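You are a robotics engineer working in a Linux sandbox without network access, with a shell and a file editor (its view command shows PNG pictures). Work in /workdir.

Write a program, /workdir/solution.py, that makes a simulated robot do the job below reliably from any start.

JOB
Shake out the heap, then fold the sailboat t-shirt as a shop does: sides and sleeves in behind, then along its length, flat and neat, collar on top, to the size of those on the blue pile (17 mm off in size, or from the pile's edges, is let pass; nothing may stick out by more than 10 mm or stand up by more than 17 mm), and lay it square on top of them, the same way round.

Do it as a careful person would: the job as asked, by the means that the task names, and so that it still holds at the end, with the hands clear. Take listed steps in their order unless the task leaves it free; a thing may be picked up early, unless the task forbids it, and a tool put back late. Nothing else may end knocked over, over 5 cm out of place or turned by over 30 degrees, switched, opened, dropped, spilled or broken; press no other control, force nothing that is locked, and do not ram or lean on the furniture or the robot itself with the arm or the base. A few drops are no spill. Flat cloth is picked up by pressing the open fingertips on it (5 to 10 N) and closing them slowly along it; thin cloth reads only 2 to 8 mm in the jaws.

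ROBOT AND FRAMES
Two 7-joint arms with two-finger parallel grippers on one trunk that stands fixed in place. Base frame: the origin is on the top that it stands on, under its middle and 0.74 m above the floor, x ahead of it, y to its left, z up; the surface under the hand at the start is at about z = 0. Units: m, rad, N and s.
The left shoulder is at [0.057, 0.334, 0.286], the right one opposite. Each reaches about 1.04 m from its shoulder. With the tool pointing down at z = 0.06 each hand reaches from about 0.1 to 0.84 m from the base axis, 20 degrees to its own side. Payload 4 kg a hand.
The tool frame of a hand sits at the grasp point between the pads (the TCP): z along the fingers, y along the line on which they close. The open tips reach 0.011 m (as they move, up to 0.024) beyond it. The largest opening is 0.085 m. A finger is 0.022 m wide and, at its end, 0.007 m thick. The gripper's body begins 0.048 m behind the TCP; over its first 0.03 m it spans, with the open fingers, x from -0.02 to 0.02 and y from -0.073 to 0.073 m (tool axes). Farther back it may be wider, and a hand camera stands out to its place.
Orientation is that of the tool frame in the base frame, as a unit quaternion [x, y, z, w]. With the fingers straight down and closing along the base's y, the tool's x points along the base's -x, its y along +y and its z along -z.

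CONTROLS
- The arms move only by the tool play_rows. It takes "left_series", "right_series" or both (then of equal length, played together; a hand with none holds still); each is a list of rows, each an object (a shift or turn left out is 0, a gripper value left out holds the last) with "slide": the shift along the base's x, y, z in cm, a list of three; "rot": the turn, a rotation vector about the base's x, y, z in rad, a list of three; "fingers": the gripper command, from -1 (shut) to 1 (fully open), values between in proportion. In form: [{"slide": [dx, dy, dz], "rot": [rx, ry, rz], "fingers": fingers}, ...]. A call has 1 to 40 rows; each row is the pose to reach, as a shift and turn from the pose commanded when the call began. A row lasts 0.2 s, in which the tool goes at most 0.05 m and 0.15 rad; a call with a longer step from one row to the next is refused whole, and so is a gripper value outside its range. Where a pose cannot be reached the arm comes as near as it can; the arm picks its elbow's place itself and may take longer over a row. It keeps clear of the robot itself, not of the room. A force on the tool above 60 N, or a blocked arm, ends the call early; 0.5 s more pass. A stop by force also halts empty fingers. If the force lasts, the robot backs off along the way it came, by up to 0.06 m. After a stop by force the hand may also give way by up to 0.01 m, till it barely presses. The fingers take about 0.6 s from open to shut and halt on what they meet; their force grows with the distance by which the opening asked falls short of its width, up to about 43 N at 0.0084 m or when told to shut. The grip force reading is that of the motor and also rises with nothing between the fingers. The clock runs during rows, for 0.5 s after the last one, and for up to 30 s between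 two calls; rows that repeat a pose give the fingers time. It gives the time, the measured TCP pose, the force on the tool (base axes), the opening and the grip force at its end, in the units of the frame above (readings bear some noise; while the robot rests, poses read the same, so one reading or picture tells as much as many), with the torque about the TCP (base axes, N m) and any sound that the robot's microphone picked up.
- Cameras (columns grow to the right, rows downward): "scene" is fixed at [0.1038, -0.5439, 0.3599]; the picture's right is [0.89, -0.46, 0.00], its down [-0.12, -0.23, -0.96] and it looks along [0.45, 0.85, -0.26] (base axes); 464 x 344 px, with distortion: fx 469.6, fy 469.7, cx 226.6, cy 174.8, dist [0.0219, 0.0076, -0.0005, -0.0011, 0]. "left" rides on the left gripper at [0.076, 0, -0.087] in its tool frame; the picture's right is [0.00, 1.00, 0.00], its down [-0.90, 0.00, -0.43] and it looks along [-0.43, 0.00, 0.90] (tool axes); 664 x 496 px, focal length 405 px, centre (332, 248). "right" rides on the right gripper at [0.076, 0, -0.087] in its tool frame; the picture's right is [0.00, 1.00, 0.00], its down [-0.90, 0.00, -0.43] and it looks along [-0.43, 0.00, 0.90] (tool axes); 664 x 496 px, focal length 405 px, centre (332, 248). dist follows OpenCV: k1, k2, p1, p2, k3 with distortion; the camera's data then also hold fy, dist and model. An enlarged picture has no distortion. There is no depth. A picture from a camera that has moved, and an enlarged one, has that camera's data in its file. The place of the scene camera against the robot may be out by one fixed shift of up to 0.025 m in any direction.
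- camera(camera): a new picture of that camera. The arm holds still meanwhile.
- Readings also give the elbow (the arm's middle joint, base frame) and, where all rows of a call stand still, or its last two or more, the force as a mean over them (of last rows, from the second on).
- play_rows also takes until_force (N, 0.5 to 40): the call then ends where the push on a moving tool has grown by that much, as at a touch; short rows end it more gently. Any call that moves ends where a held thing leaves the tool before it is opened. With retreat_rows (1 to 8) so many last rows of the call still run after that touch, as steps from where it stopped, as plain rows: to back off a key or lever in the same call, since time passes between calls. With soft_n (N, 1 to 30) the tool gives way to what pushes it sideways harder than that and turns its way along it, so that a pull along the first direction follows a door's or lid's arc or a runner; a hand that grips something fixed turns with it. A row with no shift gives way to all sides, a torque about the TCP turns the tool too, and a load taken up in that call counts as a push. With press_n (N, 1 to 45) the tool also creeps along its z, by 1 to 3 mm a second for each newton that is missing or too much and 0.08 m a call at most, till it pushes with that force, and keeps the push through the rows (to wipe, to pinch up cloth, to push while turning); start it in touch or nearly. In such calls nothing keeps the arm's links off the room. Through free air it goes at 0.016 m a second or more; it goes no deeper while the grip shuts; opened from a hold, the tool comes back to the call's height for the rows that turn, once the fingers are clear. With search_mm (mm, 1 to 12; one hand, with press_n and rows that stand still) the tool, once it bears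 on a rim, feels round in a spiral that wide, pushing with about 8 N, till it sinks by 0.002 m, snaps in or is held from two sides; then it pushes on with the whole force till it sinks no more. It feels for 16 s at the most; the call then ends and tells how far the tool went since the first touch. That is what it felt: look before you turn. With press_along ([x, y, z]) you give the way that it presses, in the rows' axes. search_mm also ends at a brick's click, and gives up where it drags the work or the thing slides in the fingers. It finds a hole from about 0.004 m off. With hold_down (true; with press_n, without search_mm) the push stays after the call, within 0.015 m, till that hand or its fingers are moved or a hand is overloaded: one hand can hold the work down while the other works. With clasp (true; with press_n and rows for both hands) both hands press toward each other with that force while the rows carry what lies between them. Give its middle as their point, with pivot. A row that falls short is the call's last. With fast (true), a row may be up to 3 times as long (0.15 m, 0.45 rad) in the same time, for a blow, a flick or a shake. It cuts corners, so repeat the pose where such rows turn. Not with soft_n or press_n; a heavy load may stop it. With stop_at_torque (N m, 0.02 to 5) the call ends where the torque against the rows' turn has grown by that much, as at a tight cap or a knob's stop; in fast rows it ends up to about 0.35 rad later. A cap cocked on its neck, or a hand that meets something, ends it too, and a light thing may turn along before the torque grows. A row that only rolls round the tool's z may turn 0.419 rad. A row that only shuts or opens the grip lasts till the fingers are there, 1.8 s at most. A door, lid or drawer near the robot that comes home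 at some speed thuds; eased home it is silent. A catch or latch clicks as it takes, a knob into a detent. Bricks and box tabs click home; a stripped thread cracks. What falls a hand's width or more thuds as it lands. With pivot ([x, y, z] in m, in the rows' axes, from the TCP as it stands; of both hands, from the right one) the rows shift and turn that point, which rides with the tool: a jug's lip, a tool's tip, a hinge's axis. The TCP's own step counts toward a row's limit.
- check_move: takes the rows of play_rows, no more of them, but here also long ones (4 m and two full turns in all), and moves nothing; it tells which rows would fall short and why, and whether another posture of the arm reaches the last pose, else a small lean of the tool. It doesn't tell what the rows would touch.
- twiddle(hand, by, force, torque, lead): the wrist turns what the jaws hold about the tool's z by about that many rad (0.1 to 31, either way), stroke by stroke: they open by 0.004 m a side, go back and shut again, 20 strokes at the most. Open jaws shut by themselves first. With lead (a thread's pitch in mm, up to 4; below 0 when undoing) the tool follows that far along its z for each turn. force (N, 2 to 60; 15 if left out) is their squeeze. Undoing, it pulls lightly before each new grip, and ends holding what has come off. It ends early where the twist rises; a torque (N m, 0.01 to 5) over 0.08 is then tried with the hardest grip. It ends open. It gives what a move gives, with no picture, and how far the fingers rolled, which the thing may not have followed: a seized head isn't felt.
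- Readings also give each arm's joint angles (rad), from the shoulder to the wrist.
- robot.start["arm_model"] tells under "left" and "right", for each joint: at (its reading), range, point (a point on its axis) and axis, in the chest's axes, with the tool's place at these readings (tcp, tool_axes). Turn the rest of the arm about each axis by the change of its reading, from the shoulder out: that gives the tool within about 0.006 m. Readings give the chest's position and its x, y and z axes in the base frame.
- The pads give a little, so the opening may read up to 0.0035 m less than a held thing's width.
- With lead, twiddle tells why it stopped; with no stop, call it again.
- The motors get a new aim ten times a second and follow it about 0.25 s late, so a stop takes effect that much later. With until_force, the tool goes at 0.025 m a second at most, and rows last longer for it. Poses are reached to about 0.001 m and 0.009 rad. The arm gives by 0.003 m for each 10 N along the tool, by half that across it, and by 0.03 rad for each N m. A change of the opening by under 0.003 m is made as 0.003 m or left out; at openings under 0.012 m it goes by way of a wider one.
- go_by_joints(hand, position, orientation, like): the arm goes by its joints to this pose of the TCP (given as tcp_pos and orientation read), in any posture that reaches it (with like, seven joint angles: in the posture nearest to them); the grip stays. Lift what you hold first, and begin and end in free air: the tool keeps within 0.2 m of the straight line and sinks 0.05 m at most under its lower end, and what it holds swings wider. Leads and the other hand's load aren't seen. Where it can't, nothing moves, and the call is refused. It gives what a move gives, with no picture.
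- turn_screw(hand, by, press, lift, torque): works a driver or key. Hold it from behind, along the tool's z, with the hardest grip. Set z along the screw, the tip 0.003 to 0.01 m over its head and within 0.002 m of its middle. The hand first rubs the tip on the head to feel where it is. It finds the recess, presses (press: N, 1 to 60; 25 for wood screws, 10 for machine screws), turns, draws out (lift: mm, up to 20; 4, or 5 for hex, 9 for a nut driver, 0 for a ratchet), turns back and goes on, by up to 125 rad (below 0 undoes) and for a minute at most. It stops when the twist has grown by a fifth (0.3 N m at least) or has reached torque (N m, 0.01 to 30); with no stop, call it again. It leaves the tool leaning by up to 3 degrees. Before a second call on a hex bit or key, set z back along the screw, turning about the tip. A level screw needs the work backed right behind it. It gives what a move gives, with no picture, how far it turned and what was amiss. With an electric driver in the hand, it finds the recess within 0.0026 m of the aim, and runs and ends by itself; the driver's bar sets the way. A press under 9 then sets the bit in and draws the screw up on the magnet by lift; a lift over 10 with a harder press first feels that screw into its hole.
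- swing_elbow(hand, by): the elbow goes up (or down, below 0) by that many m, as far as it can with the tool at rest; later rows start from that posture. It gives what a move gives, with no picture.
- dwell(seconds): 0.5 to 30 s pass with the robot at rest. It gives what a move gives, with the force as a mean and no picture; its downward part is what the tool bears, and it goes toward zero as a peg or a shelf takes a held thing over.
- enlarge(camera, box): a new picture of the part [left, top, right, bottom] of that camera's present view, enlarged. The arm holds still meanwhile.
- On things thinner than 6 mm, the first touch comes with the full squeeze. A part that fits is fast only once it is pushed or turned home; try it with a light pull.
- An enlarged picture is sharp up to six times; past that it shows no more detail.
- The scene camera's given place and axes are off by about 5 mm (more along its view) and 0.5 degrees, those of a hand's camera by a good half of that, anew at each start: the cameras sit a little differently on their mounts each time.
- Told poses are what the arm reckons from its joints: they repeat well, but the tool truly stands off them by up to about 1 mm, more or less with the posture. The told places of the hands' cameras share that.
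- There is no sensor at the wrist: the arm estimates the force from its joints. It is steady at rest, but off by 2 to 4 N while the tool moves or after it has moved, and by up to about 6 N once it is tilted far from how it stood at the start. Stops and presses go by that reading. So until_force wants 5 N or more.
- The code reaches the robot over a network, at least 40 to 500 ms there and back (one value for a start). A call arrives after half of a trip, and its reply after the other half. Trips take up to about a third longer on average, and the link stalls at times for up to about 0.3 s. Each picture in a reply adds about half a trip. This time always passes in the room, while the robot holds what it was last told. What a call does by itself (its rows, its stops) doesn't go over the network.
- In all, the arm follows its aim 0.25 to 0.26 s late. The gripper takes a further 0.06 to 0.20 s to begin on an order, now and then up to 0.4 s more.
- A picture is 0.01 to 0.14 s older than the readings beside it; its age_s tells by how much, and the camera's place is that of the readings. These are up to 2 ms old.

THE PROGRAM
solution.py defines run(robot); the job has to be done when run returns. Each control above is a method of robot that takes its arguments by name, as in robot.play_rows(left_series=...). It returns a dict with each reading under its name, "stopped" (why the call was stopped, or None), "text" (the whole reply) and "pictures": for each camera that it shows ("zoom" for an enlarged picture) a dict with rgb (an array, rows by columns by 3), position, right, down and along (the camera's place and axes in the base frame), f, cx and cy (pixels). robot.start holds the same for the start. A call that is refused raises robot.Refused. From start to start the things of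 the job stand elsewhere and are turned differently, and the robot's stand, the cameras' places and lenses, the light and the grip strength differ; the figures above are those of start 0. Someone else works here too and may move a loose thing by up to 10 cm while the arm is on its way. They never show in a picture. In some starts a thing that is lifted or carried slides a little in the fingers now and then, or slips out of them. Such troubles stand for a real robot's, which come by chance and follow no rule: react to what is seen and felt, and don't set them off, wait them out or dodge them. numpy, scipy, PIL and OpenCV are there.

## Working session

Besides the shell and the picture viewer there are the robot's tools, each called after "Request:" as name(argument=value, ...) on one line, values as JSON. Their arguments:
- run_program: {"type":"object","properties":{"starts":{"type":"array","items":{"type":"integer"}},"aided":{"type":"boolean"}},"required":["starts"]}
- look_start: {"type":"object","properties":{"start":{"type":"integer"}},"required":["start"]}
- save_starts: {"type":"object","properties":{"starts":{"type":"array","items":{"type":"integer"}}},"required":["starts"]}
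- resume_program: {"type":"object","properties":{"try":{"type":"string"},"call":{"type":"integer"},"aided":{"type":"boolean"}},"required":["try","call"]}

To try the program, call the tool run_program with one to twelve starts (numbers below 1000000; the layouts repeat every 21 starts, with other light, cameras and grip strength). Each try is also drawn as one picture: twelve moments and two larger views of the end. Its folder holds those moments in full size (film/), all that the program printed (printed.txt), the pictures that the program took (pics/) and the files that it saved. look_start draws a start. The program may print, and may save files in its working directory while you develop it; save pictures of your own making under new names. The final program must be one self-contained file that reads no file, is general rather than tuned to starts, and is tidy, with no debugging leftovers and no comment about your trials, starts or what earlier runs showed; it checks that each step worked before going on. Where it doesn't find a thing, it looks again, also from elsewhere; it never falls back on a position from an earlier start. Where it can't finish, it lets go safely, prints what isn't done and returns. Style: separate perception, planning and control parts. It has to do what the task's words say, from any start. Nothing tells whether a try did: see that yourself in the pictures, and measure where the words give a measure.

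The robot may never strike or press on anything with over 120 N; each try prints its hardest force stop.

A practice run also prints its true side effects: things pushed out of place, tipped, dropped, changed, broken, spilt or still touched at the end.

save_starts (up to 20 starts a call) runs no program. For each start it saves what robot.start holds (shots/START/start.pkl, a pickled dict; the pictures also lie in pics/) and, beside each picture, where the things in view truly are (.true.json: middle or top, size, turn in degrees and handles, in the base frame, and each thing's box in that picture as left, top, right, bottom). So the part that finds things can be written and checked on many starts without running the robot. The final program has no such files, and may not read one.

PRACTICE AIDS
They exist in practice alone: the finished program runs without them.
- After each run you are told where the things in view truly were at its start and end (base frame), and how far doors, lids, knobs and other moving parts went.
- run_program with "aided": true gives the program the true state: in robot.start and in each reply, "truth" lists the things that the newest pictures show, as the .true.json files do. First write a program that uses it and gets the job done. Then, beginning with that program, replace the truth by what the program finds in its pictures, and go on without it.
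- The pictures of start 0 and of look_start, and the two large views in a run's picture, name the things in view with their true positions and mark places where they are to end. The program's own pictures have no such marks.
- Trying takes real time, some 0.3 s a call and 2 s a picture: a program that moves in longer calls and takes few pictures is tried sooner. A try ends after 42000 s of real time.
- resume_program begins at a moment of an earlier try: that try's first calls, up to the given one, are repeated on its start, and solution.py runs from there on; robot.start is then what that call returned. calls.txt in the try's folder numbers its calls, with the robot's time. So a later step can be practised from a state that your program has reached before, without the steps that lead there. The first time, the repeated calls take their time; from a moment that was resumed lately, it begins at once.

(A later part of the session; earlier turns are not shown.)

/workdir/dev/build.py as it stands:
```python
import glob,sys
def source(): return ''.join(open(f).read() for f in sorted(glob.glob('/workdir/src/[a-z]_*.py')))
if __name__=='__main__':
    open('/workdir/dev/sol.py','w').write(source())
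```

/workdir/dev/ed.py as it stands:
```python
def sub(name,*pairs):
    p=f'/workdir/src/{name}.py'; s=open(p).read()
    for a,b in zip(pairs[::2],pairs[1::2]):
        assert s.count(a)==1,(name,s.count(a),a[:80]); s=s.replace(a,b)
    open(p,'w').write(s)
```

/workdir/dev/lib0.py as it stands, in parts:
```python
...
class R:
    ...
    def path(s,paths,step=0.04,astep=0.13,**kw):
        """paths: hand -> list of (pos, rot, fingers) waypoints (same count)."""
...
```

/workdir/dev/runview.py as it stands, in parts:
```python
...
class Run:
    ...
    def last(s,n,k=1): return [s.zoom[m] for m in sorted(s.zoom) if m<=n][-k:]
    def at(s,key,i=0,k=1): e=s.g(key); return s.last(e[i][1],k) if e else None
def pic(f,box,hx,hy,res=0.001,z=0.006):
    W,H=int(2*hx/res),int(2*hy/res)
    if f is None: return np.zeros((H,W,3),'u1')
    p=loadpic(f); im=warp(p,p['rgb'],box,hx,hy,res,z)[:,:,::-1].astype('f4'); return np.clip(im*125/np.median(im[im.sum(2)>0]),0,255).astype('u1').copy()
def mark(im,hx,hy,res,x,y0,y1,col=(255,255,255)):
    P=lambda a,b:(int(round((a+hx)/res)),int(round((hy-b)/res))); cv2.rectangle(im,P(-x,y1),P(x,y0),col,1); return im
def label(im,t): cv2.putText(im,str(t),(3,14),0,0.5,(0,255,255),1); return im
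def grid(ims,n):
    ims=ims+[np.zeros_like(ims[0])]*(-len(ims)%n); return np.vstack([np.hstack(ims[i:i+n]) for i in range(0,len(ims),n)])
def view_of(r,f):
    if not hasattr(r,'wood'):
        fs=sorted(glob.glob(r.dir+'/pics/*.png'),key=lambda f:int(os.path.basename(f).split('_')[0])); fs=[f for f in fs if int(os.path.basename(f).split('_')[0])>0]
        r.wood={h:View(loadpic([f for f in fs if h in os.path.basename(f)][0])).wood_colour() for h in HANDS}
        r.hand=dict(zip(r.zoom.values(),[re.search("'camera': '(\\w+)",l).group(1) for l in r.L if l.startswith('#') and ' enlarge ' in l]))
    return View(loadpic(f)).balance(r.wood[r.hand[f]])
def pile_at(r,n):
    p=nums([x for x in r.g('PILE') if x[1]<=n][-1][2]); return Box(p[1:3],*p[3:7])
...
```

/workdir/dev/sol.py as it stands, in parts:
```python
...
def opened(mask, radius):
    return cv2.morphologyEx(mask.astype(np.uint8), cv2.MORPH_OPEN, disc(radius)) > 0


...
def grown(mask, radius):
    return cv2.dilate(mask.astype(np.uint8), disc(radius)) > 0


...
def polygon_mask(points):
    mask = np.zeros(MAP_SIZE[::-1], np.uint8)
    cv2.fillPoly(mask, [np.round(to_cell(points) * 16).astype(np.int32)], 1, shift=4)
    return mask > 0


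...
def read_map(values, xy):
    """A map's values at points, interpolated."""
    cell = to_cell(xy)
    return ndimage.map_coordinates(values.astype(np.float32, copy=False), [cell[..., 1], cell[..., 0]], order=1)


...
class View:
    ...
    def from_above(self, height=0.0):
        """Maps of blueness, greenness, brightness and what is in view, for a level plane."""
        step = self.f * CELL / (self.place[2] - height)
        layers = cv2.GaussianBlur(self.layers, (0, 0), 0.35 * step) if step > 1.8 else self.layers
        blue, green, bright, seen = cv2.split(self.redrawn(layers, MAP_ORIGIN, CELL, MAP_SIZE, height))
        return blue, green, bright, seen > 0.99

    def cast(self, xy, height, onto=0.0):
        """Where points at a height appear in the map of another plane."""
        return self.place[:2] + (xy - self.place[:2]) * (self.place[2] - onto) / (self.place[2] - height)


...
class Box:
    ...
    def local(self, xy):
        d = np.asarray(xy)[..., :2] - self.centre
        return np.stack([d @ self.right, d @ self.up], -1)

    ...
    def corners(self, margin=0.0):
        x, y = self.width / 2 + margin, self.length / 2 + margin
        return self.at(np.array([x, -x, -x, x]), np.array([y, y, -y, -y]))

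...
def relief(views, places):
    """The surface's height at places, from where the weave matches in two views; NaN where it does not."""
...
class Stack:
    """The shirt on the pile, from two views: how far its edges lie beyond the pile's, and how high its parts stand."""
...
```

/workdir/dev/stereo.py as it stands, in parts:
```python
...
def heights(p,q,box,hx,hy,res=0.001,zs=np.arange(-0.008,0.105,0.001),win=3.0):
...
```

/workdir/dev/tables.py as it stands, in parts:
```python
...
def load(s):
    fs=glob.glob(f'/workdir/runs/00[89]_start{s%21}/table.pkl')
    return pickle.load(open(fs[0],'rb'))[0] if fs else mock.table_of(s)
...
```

View /workdir/view/a.png

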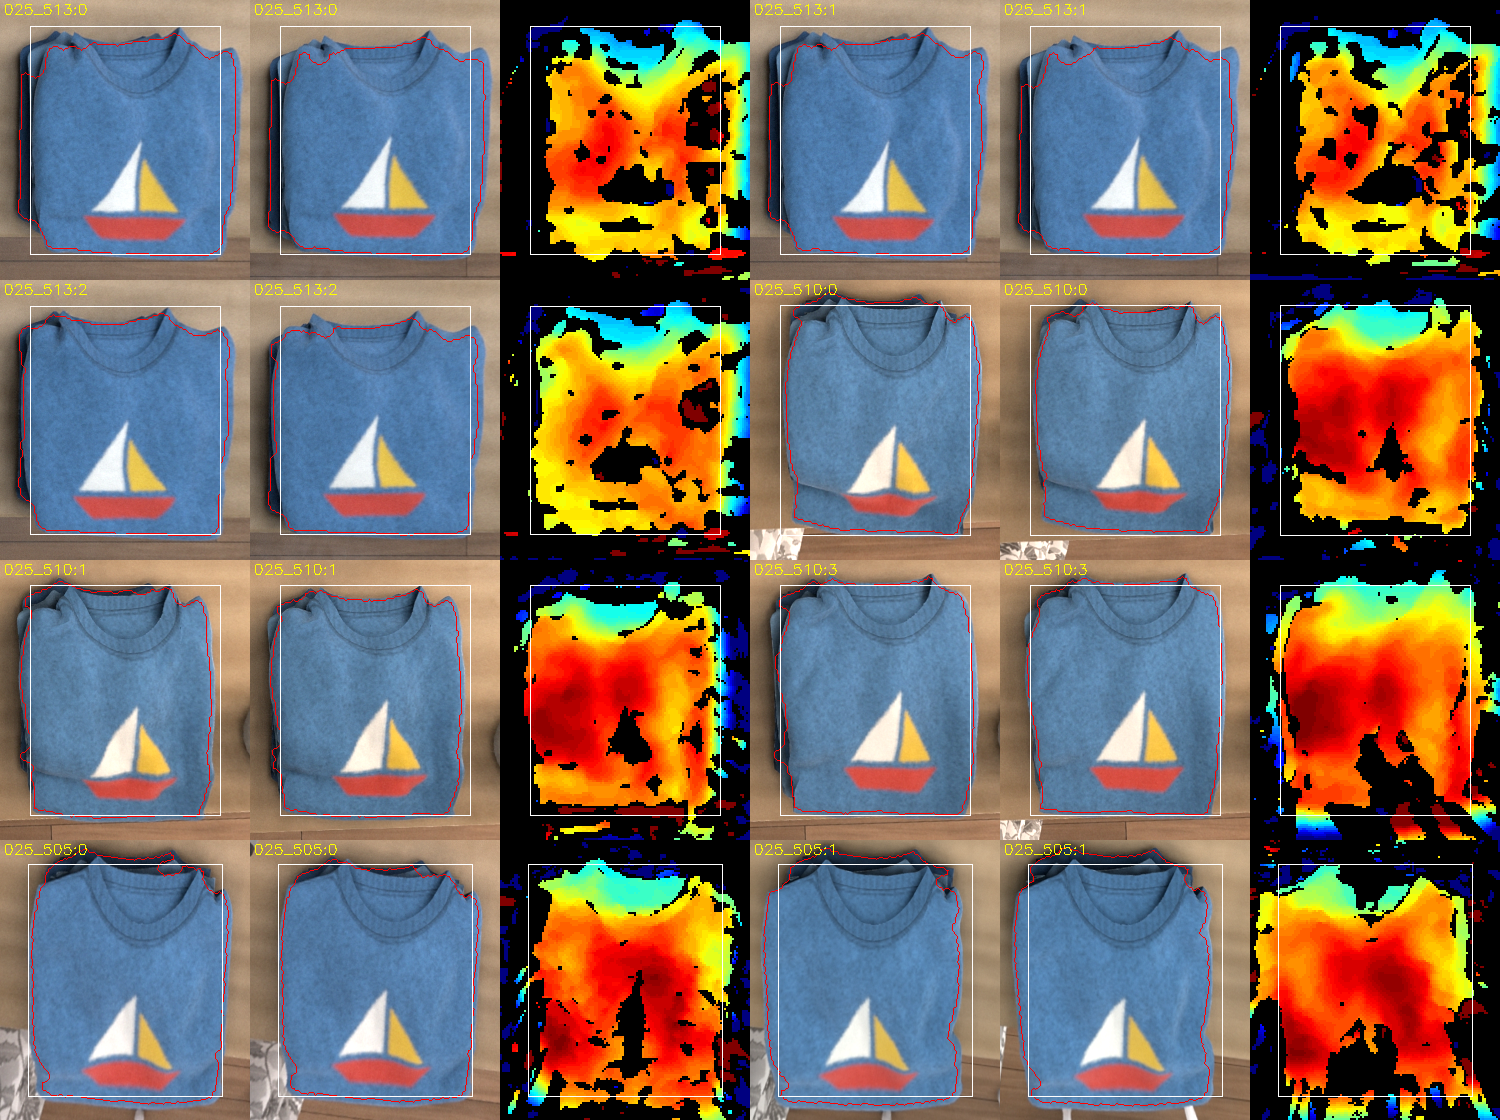

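```bash
cd /workdir/dev; grep -n "^OP shove" -A34 ../runs/025_start514/log.txt | cut -c1-360; ls ../runs/025_start514 | head -20
```

```text
284:OP shove x -0.016 angle -0.012
285-#234 check_move n=20 {} real=25 t=None
286-#235 play_rows n=20 {} real=16 t=408.4 l:[0.427, 0.136, 0.398] w=0.0847 g=0.0 F=[0.4, -0.1, 1.1] q=[0.3, 0.3, -0.3, 1.2, 0.1, 1.7, -0.1] e=[0.17, 0.3, 0.69] r:[0.268, 0.186, 0.161] w=0.0851 g=0.0 F=[0.5, -1.5, 1.3] q=[1.2, 0.7, 0.0, 1.3, 0.0, 1.1, -1.8] e=[0.16, -0.08, 0.61]
287-#236 check_move n=5 {} real=0 t=None
288-#237 play_rows n=5 {} real=4 t=410.1 l:[0.373, 0.065, 0.364] w=0.0847 g=0.1 F=[0.3, 0.0, -0.4] q=[0.4, 0.3, -0.4, 1.4, 0.1, 1.5, -0.1] e=[0.16, 0.29, 0.69] r:[0.25, 0.289, 0.118] w=0.0851 g=0.0 F=[-0.3, -0.1, 0.8] q=[1.3, 1.0, 0.1, 0.9, -0.1, 1.3, -2.0] e=[0.16, 0.0, 0.52]
289-#238 check_move n=7 {} real=0 t=None
290-STROKE 1.1 0 ['right']
291-#239 check_move n=3 {} real=0 t=None
292-#240 play_rows n=3 {} real=3 t=411.3 r:[0.25, 0.287, 0.045] w=0.0851 g=0.1 F=[-1.1, 0.5, 2.9] q=[1.3, 1.0, 0.1, 1.0, -0.1, 1.1, -2.0] e=[0.16, 0.02, 0.5]
293-#241 check_move n=4 {} real=0 t=None
294-#242 play_rows n=4 {} real=27 t=412.7 r:[0.271, 0.266, 0.045] w=0.0851 g=0.2 F=[-1.1, 2.2, 0.0] q=[1.3, 1.0, 0.1, 1.1, -0.1, 1.0, -2.0] e=[0.17, 0.01, 0.51]
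295-#243 check_move n=4 {} real=2 t=None
296-#244 play_rows n=4 {} real=11 t=414.1 r:[0.259, 0.279, 0.117] w=0.0851 g=0.1 F=[-0.5, 0.2, 0.2] q=[1.3, 1.0, 0.1, 0.9, -0.1, 1.2, -2.0] e=[0.16, -0.0, 0.53]
297-#245 check_move n=1 {} real=69 t=None
298-#246 check_move n=1 {} real=1 t=None
299-#247 check_move n=3 {} real=83 t=None
300-#248 play_rows n=3 {} real=5 t=475.6 l:[0.373, 0.066, 0.364] w=0.0847 g=0.1 F=[0.3, 0.1, -0.5] q=[0.4, 0.3, -0.4, 1.4, 0.1, 1.5, -0.1] e=[0.16, 0.29, 0.69] r:[0.258, 0.28, 0.204] w=0.0851 g=0.1 F=[0.0, 0.4, 0.6] q=[1.3, 0.9, 0.1, 0.8, -0.1, 1.5, -2.0] e=[0.16, -0.01, 0.55]
301-PUSH 248 [ 0.299 -0.   ] [0. 0.]
302-#249 check_move n=7 {} real=1 t=None
303-#250 play_rows n=7 {} real=6 t=477.9 l:[0.462, 0.249, 0.365] w=0.0847 g=0.1 F=[-0.7, -0.1, 0.6] q=[0.0, 0.2, -0.2, 1.4, 0.0, 1.5, -0.0] e=[0.16, 0.33, 0.69] r:[0.245, 0.308, 0.101] w=0.0851 g=0.0 F=[-0.1, -0.4, 1.8] q=[1.3, 1.0, 0.1, 0.8, -0.1, 1.3, -2.1] e=[0.16, 0.02, 0.5]
304-#251 check_move n=12 {} real=0 t=None
305-#252 check_move n=29 {} real=0 t=None
306-#253 play_rows n=29 {} real=103 t=484.4 r:[0.452, 0.079, 0.104] w=0.0851 g=0.0 F=[-0.6, -0.4, -0.9] q=[0.8, 0.8, 0.1, 1.3, -0.0, 1.0, -1.6] e=[0.26, -0.11, 0.58]
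307-#254 check_move n=10 {} real=1 t=None
308-#255 play_rows n=10 {} real=6 t=487.3 l:[0.492, 0.012, 0.456] w=0.0847 g=0.0 F=[-0.6, 0.0, -0.8] q=[0.5, 0.4, -0.3, 0.9, 0.2, 1.6, -0.2] e=[0.2, 0.26, 0.67] r:[0.462, -0.248, 0.193] w=0.0851 g=0.1 F=[-2.3, 0.9, 0.5] q=[-0.1, 0.4, -0.4, 1.8, 0.2, 1.0, -0.2] e=[0.22, -0.35, 0.68]
309-#256 swing_elbow n=0 {'hand': 'right', 'by': 0.024370313434254314} real=2 t=488.2 r:[0.462, -0.248, 0.193] w=0.0851 g=0.1 F=[-2.3, 0.9, 0.7] q=[-0.1, 0.4, -0.4, 1.8, 0.2, 1.0, -0.2] e=[0.22, -0.35, 0.68] !! right hand out of reach, approached as far as the arm can: row 1
310-#257 dwell n=0 {'seconds': 0.5} real=3 t=489.2
311-#258 enlarge n=0 {'camera': 'left', 'box': [141, 18, 530, 309]} real=2 t=None
312-#259 check_move n=3 {} real=1 t=None
313-#260 play_rows n=3 {} real=3 t=490.6 l:[0.548, 0.108, 0.456] w=0.0847 g=0.1 F=[0.2, -0.5, 1.1] q=[0.2, 0.4, -0.3, 0.9, 0.1, 1.6, 0.0] e=[0.21, 0.3, 0.68] r:[0.462, -0.248, 0.194] w=0.0851 g=0.1 F=[-1.5, 0.8, 1.4] q=[-0.1, 0.4, -0.4, 1.8, 0.2, 1.0, -0.2] e=[0.22, -0.35, 0.68]
314-#261 swing_elbow n=0 {'hand': 'right', 'by': 0.024096972443372593} real=2 t=491.5 r:[0.462, -0.248, 0.194] w=0.0851 g=0.1 F=[-1.5, 0.8, 1.4] q=[-0.1, 0.4, -0.4, 1.8, 0.2, 1.0, -0.2] e=[0.22, -0.35, 0.68] !! right hand out of reach, approached as far as the arm can: row 1
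315-#262 dwell n=0 {'seconds': 0.5} real=2 t=492.5
316-#263 enlarge n=0 {'camera': 'left', 'box': [228, 19, 617, 310]} real=1 t=None
317-#264 check_move n=7 {} real=1 t=None
318-#265 play_rows n=7 {} real=6 t=495.0 l:[0.4, 0.17, 0.454] w=0.0847 g=0.0 F=[-0.1, -0.7, -0.8] q=[0.2, 0.2, -0.2, 1.2, 0.0, 1.8, -0.5] e=[0.13, 0.32, 0.7] r:[0.399, -0.17, 0.455] w=0.0851 g=0.1 F=[0.1, 0.1, 1.4] q=[0.1, 0.2, -0.4, 1.2, 0.1, 1.8, -0.5] e=[0.13, -0.33, 0.7]
calls.txt
film
film.png
log.txt
pics
printed.txt
solution.py
table.pkl
```

```bash
cd /workdir/dev; cat > v22.py <<'E'
import sys,pickle
from runview import *
rows=[]
for a in sys.argv[1:]:
    name,k=a.split(':'); b,s=name.split('_'); r=Run(f'{b}_start{s}'); e=r.g('STACK')[int(k)]
    pile=pile_at(r,r.g('STACK')[0][1]); f=r.last(e[1],2)[0]; v=view_of(r,f); z=pile.height+0.017
    hx,hy,res=0.135,0.145,0.001; X,Y=np.meshgrid(np.arange(-hx,hx,res),np.arange(hy,-hy,-res)); P=pile.at(X,Y)
    blue,green,bright,_=[read_map(m,P) for m in v.from_above(z)]
    cm=lambda m,lo,hi:cv2.applyColorMap(np.clip((m-lo)/(hi-lo)*255,0,255).astype('u1'),cv2.COLORMAP_JET)
    lev=np.median(bright[blue>1]); im=pic(f,pile,hx,hy,res,z); H,W=im.shape[:2]
    print(a,'cam',np.round(pile.local(v.place),2),round(v.place[2],2),'blue',np.round(np.median(blue[blue>1]),2),'green',np.round(np.median(green[blue>1]),3),'lev',round(lev,2))
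    rows.append(np.vstack([label(im,a)]+[m[:H,:W] for m in (cm(blue,0.4,1.6),cm(green-0.17*blue,-0.08,0.08),cm(bright-lev,-1,0.6))]))
cv2.imwrite('/workdir/view/a.png',np.hstack(rows))
E
./py v22.py 025_513:0 025_505:0 025_510:1 025_508:0 022_409:0 022_426:0
```

```text
025_513:0 cam [-0.2 -0. ] 0.42 blue 1.07 green 0.139 lev -0.29
025_505:0 cam [0.04 0.3 ] 0.48 blue 1.06 green 0.134 lev -0.38
025_510:1 cam [-0.15  0.14] 0.48 blue 1.09 green 0.133 lev -0.09
025_508:0 cam [0.02 0.1 ] 0.54 blue 1.08 green 0.139 lev -0.43
022_409:0 cam [-0.  0.] 0.54 blue 1.06 green 0.138 lev -0.24
022_426:0 cam [-0.01  0.2 ] 0.48 blue 1.05 green 0.125 lev -0.24
```

View /workdir/view/a.png

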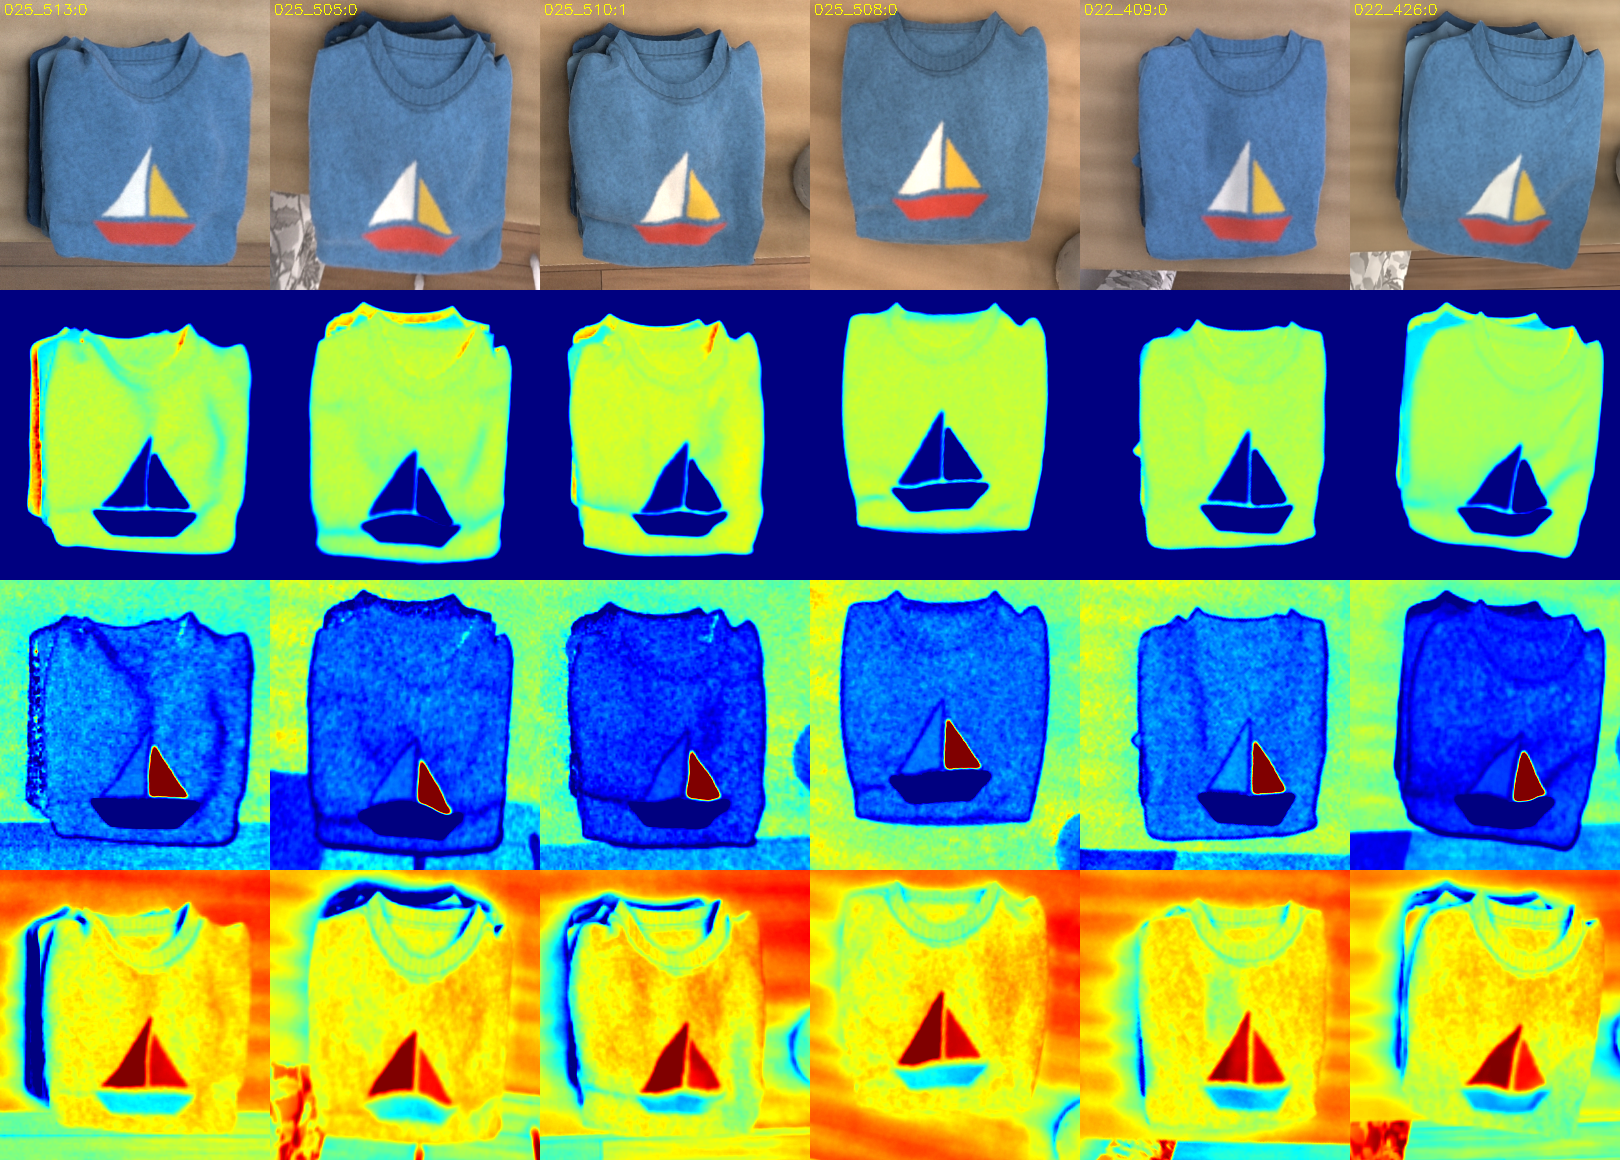

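```bash
cd /workdir/dev; cp -r ../src ../src_v11; cat > e3.py <<'E'
from ed import sub
sub('b_perception',
'''        behind_pile = np.zeros_like(seen)
        if height < pile.height:
            rim = pile.corners(0.019)
            shadow = np.vstack([view.cast(rim, z, height) for z in (0.0, pile.height)])
            behind_pile = polygon_mask(cv2.convexHull(shadow.astype(np.float32))[:, 0])
''','''        on_pile = height > pile.height
        rim, lowest = (pile.corners(), pile.height / 2) if on_pile else (pile.corners(0.019), 0.0)
        shadow = np.vstack([view.cast(rim, z, height) for z in (lowest, pile.height)])
        behind_pile = polygon_mask(cv2.convexHull(shadow.astype(np.float32))[:, 0])
''',
'''        level = np.median(self.bright[core]) if core.any() else 0.0
        over_pile = opened(deep & (self.bright > level - 0.45), 0.006)
        plain = seen & (self.blue > 0.6) & ~behind_pile | over_pile & behind_pile if height < pile.height else deep
''','''        lit = self.bright > (np.median(self.bright[core]) if core.any() else 0.0) - 0.45
        sure = opened(deep & lit, 0.006)
        plain = np.where(behind_pile, sure, seen & (self.blue > 0.6))
        if on_pile:
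            plain &= lit & grown(sure, 0.008)
''',
'''        heights = relief(views, self.places)
        self.places, heights = self.places[np.isfinite(heights)], heights[np.isfinite(heights)]
''','''        self.places, heights = one_surface(self.places, relief(views, self.places))
''',
'''def pile_top(view, height):''','''def one_surface(places, heights):
    """The places and heights that hang together, without the false matches that float apart from them."""
    points = np.column_stack([places, 2 * heights])[np.isfinite(heights)]
    tree = spatial.cKDTree(points)
    labels = csgraph.connected_components(tree.sparse_distance_matrix(tree, 0.009), directed=False)[1]
    points = points[labels == np.bincount(labels).argmax()]
    return points[:, :2], points[:, 2] / 2


def pile_top(view, height):''')
sub('a_base','from scipy.spatial.transform','from scipy.sparse import csgraph\nfrom scipy.spatial.transform')
E
python e3.py && python build.py; cat > t49.py <<'E'
import sys,pickle
from runview import *
np.set_printoptions(precision=0,suppress=True,linewidth=200)
T={504:(0.39,0.302),505:(0.312,0.336),506:(0.411,0.309),507:(0.394,0.264),508:(0.251,0.217),509:(0.248,0.046),510:(0.259,0.28),511:(0.368,0.239),512:(0.482,0.204),513:(0.364,0.321),515:(0.306,0.287)}
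ims=[]
for d in sorted(glob.glob('/workdir/runs/02[25]_start*')):
    r=Run(os.path.basename(d))
    if not r.g('STACK'): continue
    table,wood=pickle.load(open(r.dir+'/table.pkl','rb')); pile=pile_at(r,r.g('STACK')[0][1]); out=[]
    for k in (0,-1) if r.start in T else (0,):
        e=r.g('STACK')[k]; fs=r.last(e[1],2); views=[view_of(r,f) for f in fs]; st=Stack(views,table,pile); o=st.overhang
        out+=[1000*o,'size',1000*(o.reshape(2,2).sum(1)+[pile.width,pile.length]),'rise %.0f'%(1000*st.rise.max()),'|']
        if k==0:
            hx,hy,res=0.125,0.14,0.0011; im=pic(fs[0],pile,hx,hy,res,pile.height+0.017); q=pile.local(st.cloth.outline)
            cv2.polylines(im,[np.column_stack([(q[:,0]+hx)/res,(hy-q[:,1])/res]).astype('i4')],True,(0,0,255),1); ims.append(label(mark(im,hx,hy,res,pile.width/2,-pile.length/2,pile.length/2),r.start))
    if r.start in T: out+=['off',500*(o[::2]-o[1::2]),'true',1000*pile.local(np.array(T[r.start]))]
    print(r.start,'h%.0f'%(1000*pile.height),*out)
cv2.imwrite('/workdir/view/a.png',grid(ims,7))
E
./py t49.py; python -c "
import json;print(json.dumps(json.load(open('/workdir/shots/0/pics/000_left.true.json')))[:1500])"
```

```text
400 h33 [ 10.  -9.  16. -10.] size [194. 237.] rise 7 |
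404 h34 [ 28.  -5.  13. -12.] size [215. 232.] rise 13 |
405 h36 [20.  7. -4. -3.] size [218. 224.] rise 11 |
409 h44 [ 15. -21.  -1.  -2.] size [185. 228.] rise 14 |
410 h39 [12. -3.  7. -0.] size [202. 238.] rise 10 |
411 h41 [-0. -9. -4. -2.] size [182. 225.] rise 8 |
418 h40 [  8.   3.  -0. -10.] size [203. 221.] rise 9 |
419 h49 [-8.  4. -9. -4.] size [187. 218.] rise 12 |
426 h34 [ 24. -17.   4.  -8.] size [196. 227.] rise 11 |
504 h40 [ 7.  2.  9. -0.] size [201. 239.] rise 8 | [-2.  6. 10. -2.] size [196. 237.] rise 7 | off [-4.  6.] true [-5. -7.]
505 h38 [10. -0.  3. 11.] size [203. 245.] rise 12 | [-5. 12. -6. 19.] size [200. 244.] rise 8 | off [ -8. -12.] true [ -3. -26.]
506 h45 [ 2. -6.  6. -9.] size [188. 227.] rise 14 | [ 0. -5.  0. -7.] size [187. 224.] rise 12 | off [2. 4.] true [ -0. -10.]
507 h33 [ 6.  0. 10. -8.] size [199. 232.] rise 14 | [4. 1. 5. 1.] size [197. 237.] rise 15 | off [2. 2.] true [-4. -5.]
508 h39 [  7.   8.  17. -23.] size [206. 226.] rise 11 | [23. -5. -5. -8.] size [209. 218.] rise 10 | off [14.  1.] true [ 7. -4.]
509 h41 [ 6. -8. -0.  0.] size [189. 230.] rise 11 | [-2.  1.  7. -5.] size [190. 232.] rise 7 | off [-1.  6.] true [ 2. -5.]
510 h36 [10. -6.  3. -6.] size [195. 229.] rise 11 | [6. 3. 8. 1.] size [199. 240.] rise 14 | off [1. 4.] true [-3. -7.]
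511 h40 [-1.  4.  4. -3.] size [196. 231.] rise 14 | [-14.  16. -22.  11.] size [194. 219.] rise 16 | off [-15. -16.] true [-14. -19.]
512 h39 [-14.   5.  -1.  -2.] size [182. 227.] rise 13 | [  0. -11.   9. -15.] size [180. 224.] rise 12 | off [ 6. 12.] true [4. 4.]
513 h34 [ 20.  -6. -16.   4.] size [204. 216.] rise 10 | [ 20.   0. -14.   2.] size [210. 216.] rise 10 | off [10. -8.] true [  5. -15.]
514 h33 [  7.  -9.   6. -10.] size [188. 228.] rise 10 |
515 h34 [ 1. -0. -0.  5.] size [193. 236.] rise 9 | [ 3. -1. -7. 15.] size [194. 238.] rise 9 | off [  2. -11.] true [  1. -22.]
{"time_s": 0.0, "things": [{"name": "sailboat t-shirt", "centre": [0.446, -0.018, 0.032], "corners": [[0.384, 0.093, 0.008], [0.342, 0.014, 0.002], [0.529, -0.107, 0.003], [0.553, -0.056, 0.004]], "top_z": 0.111, "own_corners": [[0.524, -0.003, 0.001], [0.453, -0.02, 0.001], [0.385, 0.074, 0.001], [0.51, -0.087, 0.001]], "lies_open": 0.21, "neck": [0.36, -0.006, 0.005], "box": [0, 76, 193, 308]}, {"name": "folded t-shirt", "centre": [0.266, 0.206, 0.031], "size": [0.189, 0.229, 0.021], "yaw": -165.0, "tilt": 0, "foot_top_z": [0.021, 0.042], "box": [187, 0, 500, 123]}, {"name": "folded t-shirt", "centre": [0.278, 0.196, 0.01], "size": [0.189, 0.229, 0.021], "yaw": -168.0, "tilt": 0, "foot_top_z": [-0.002, 0.022], "box": [196, 35, 477, 126]}]}
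```

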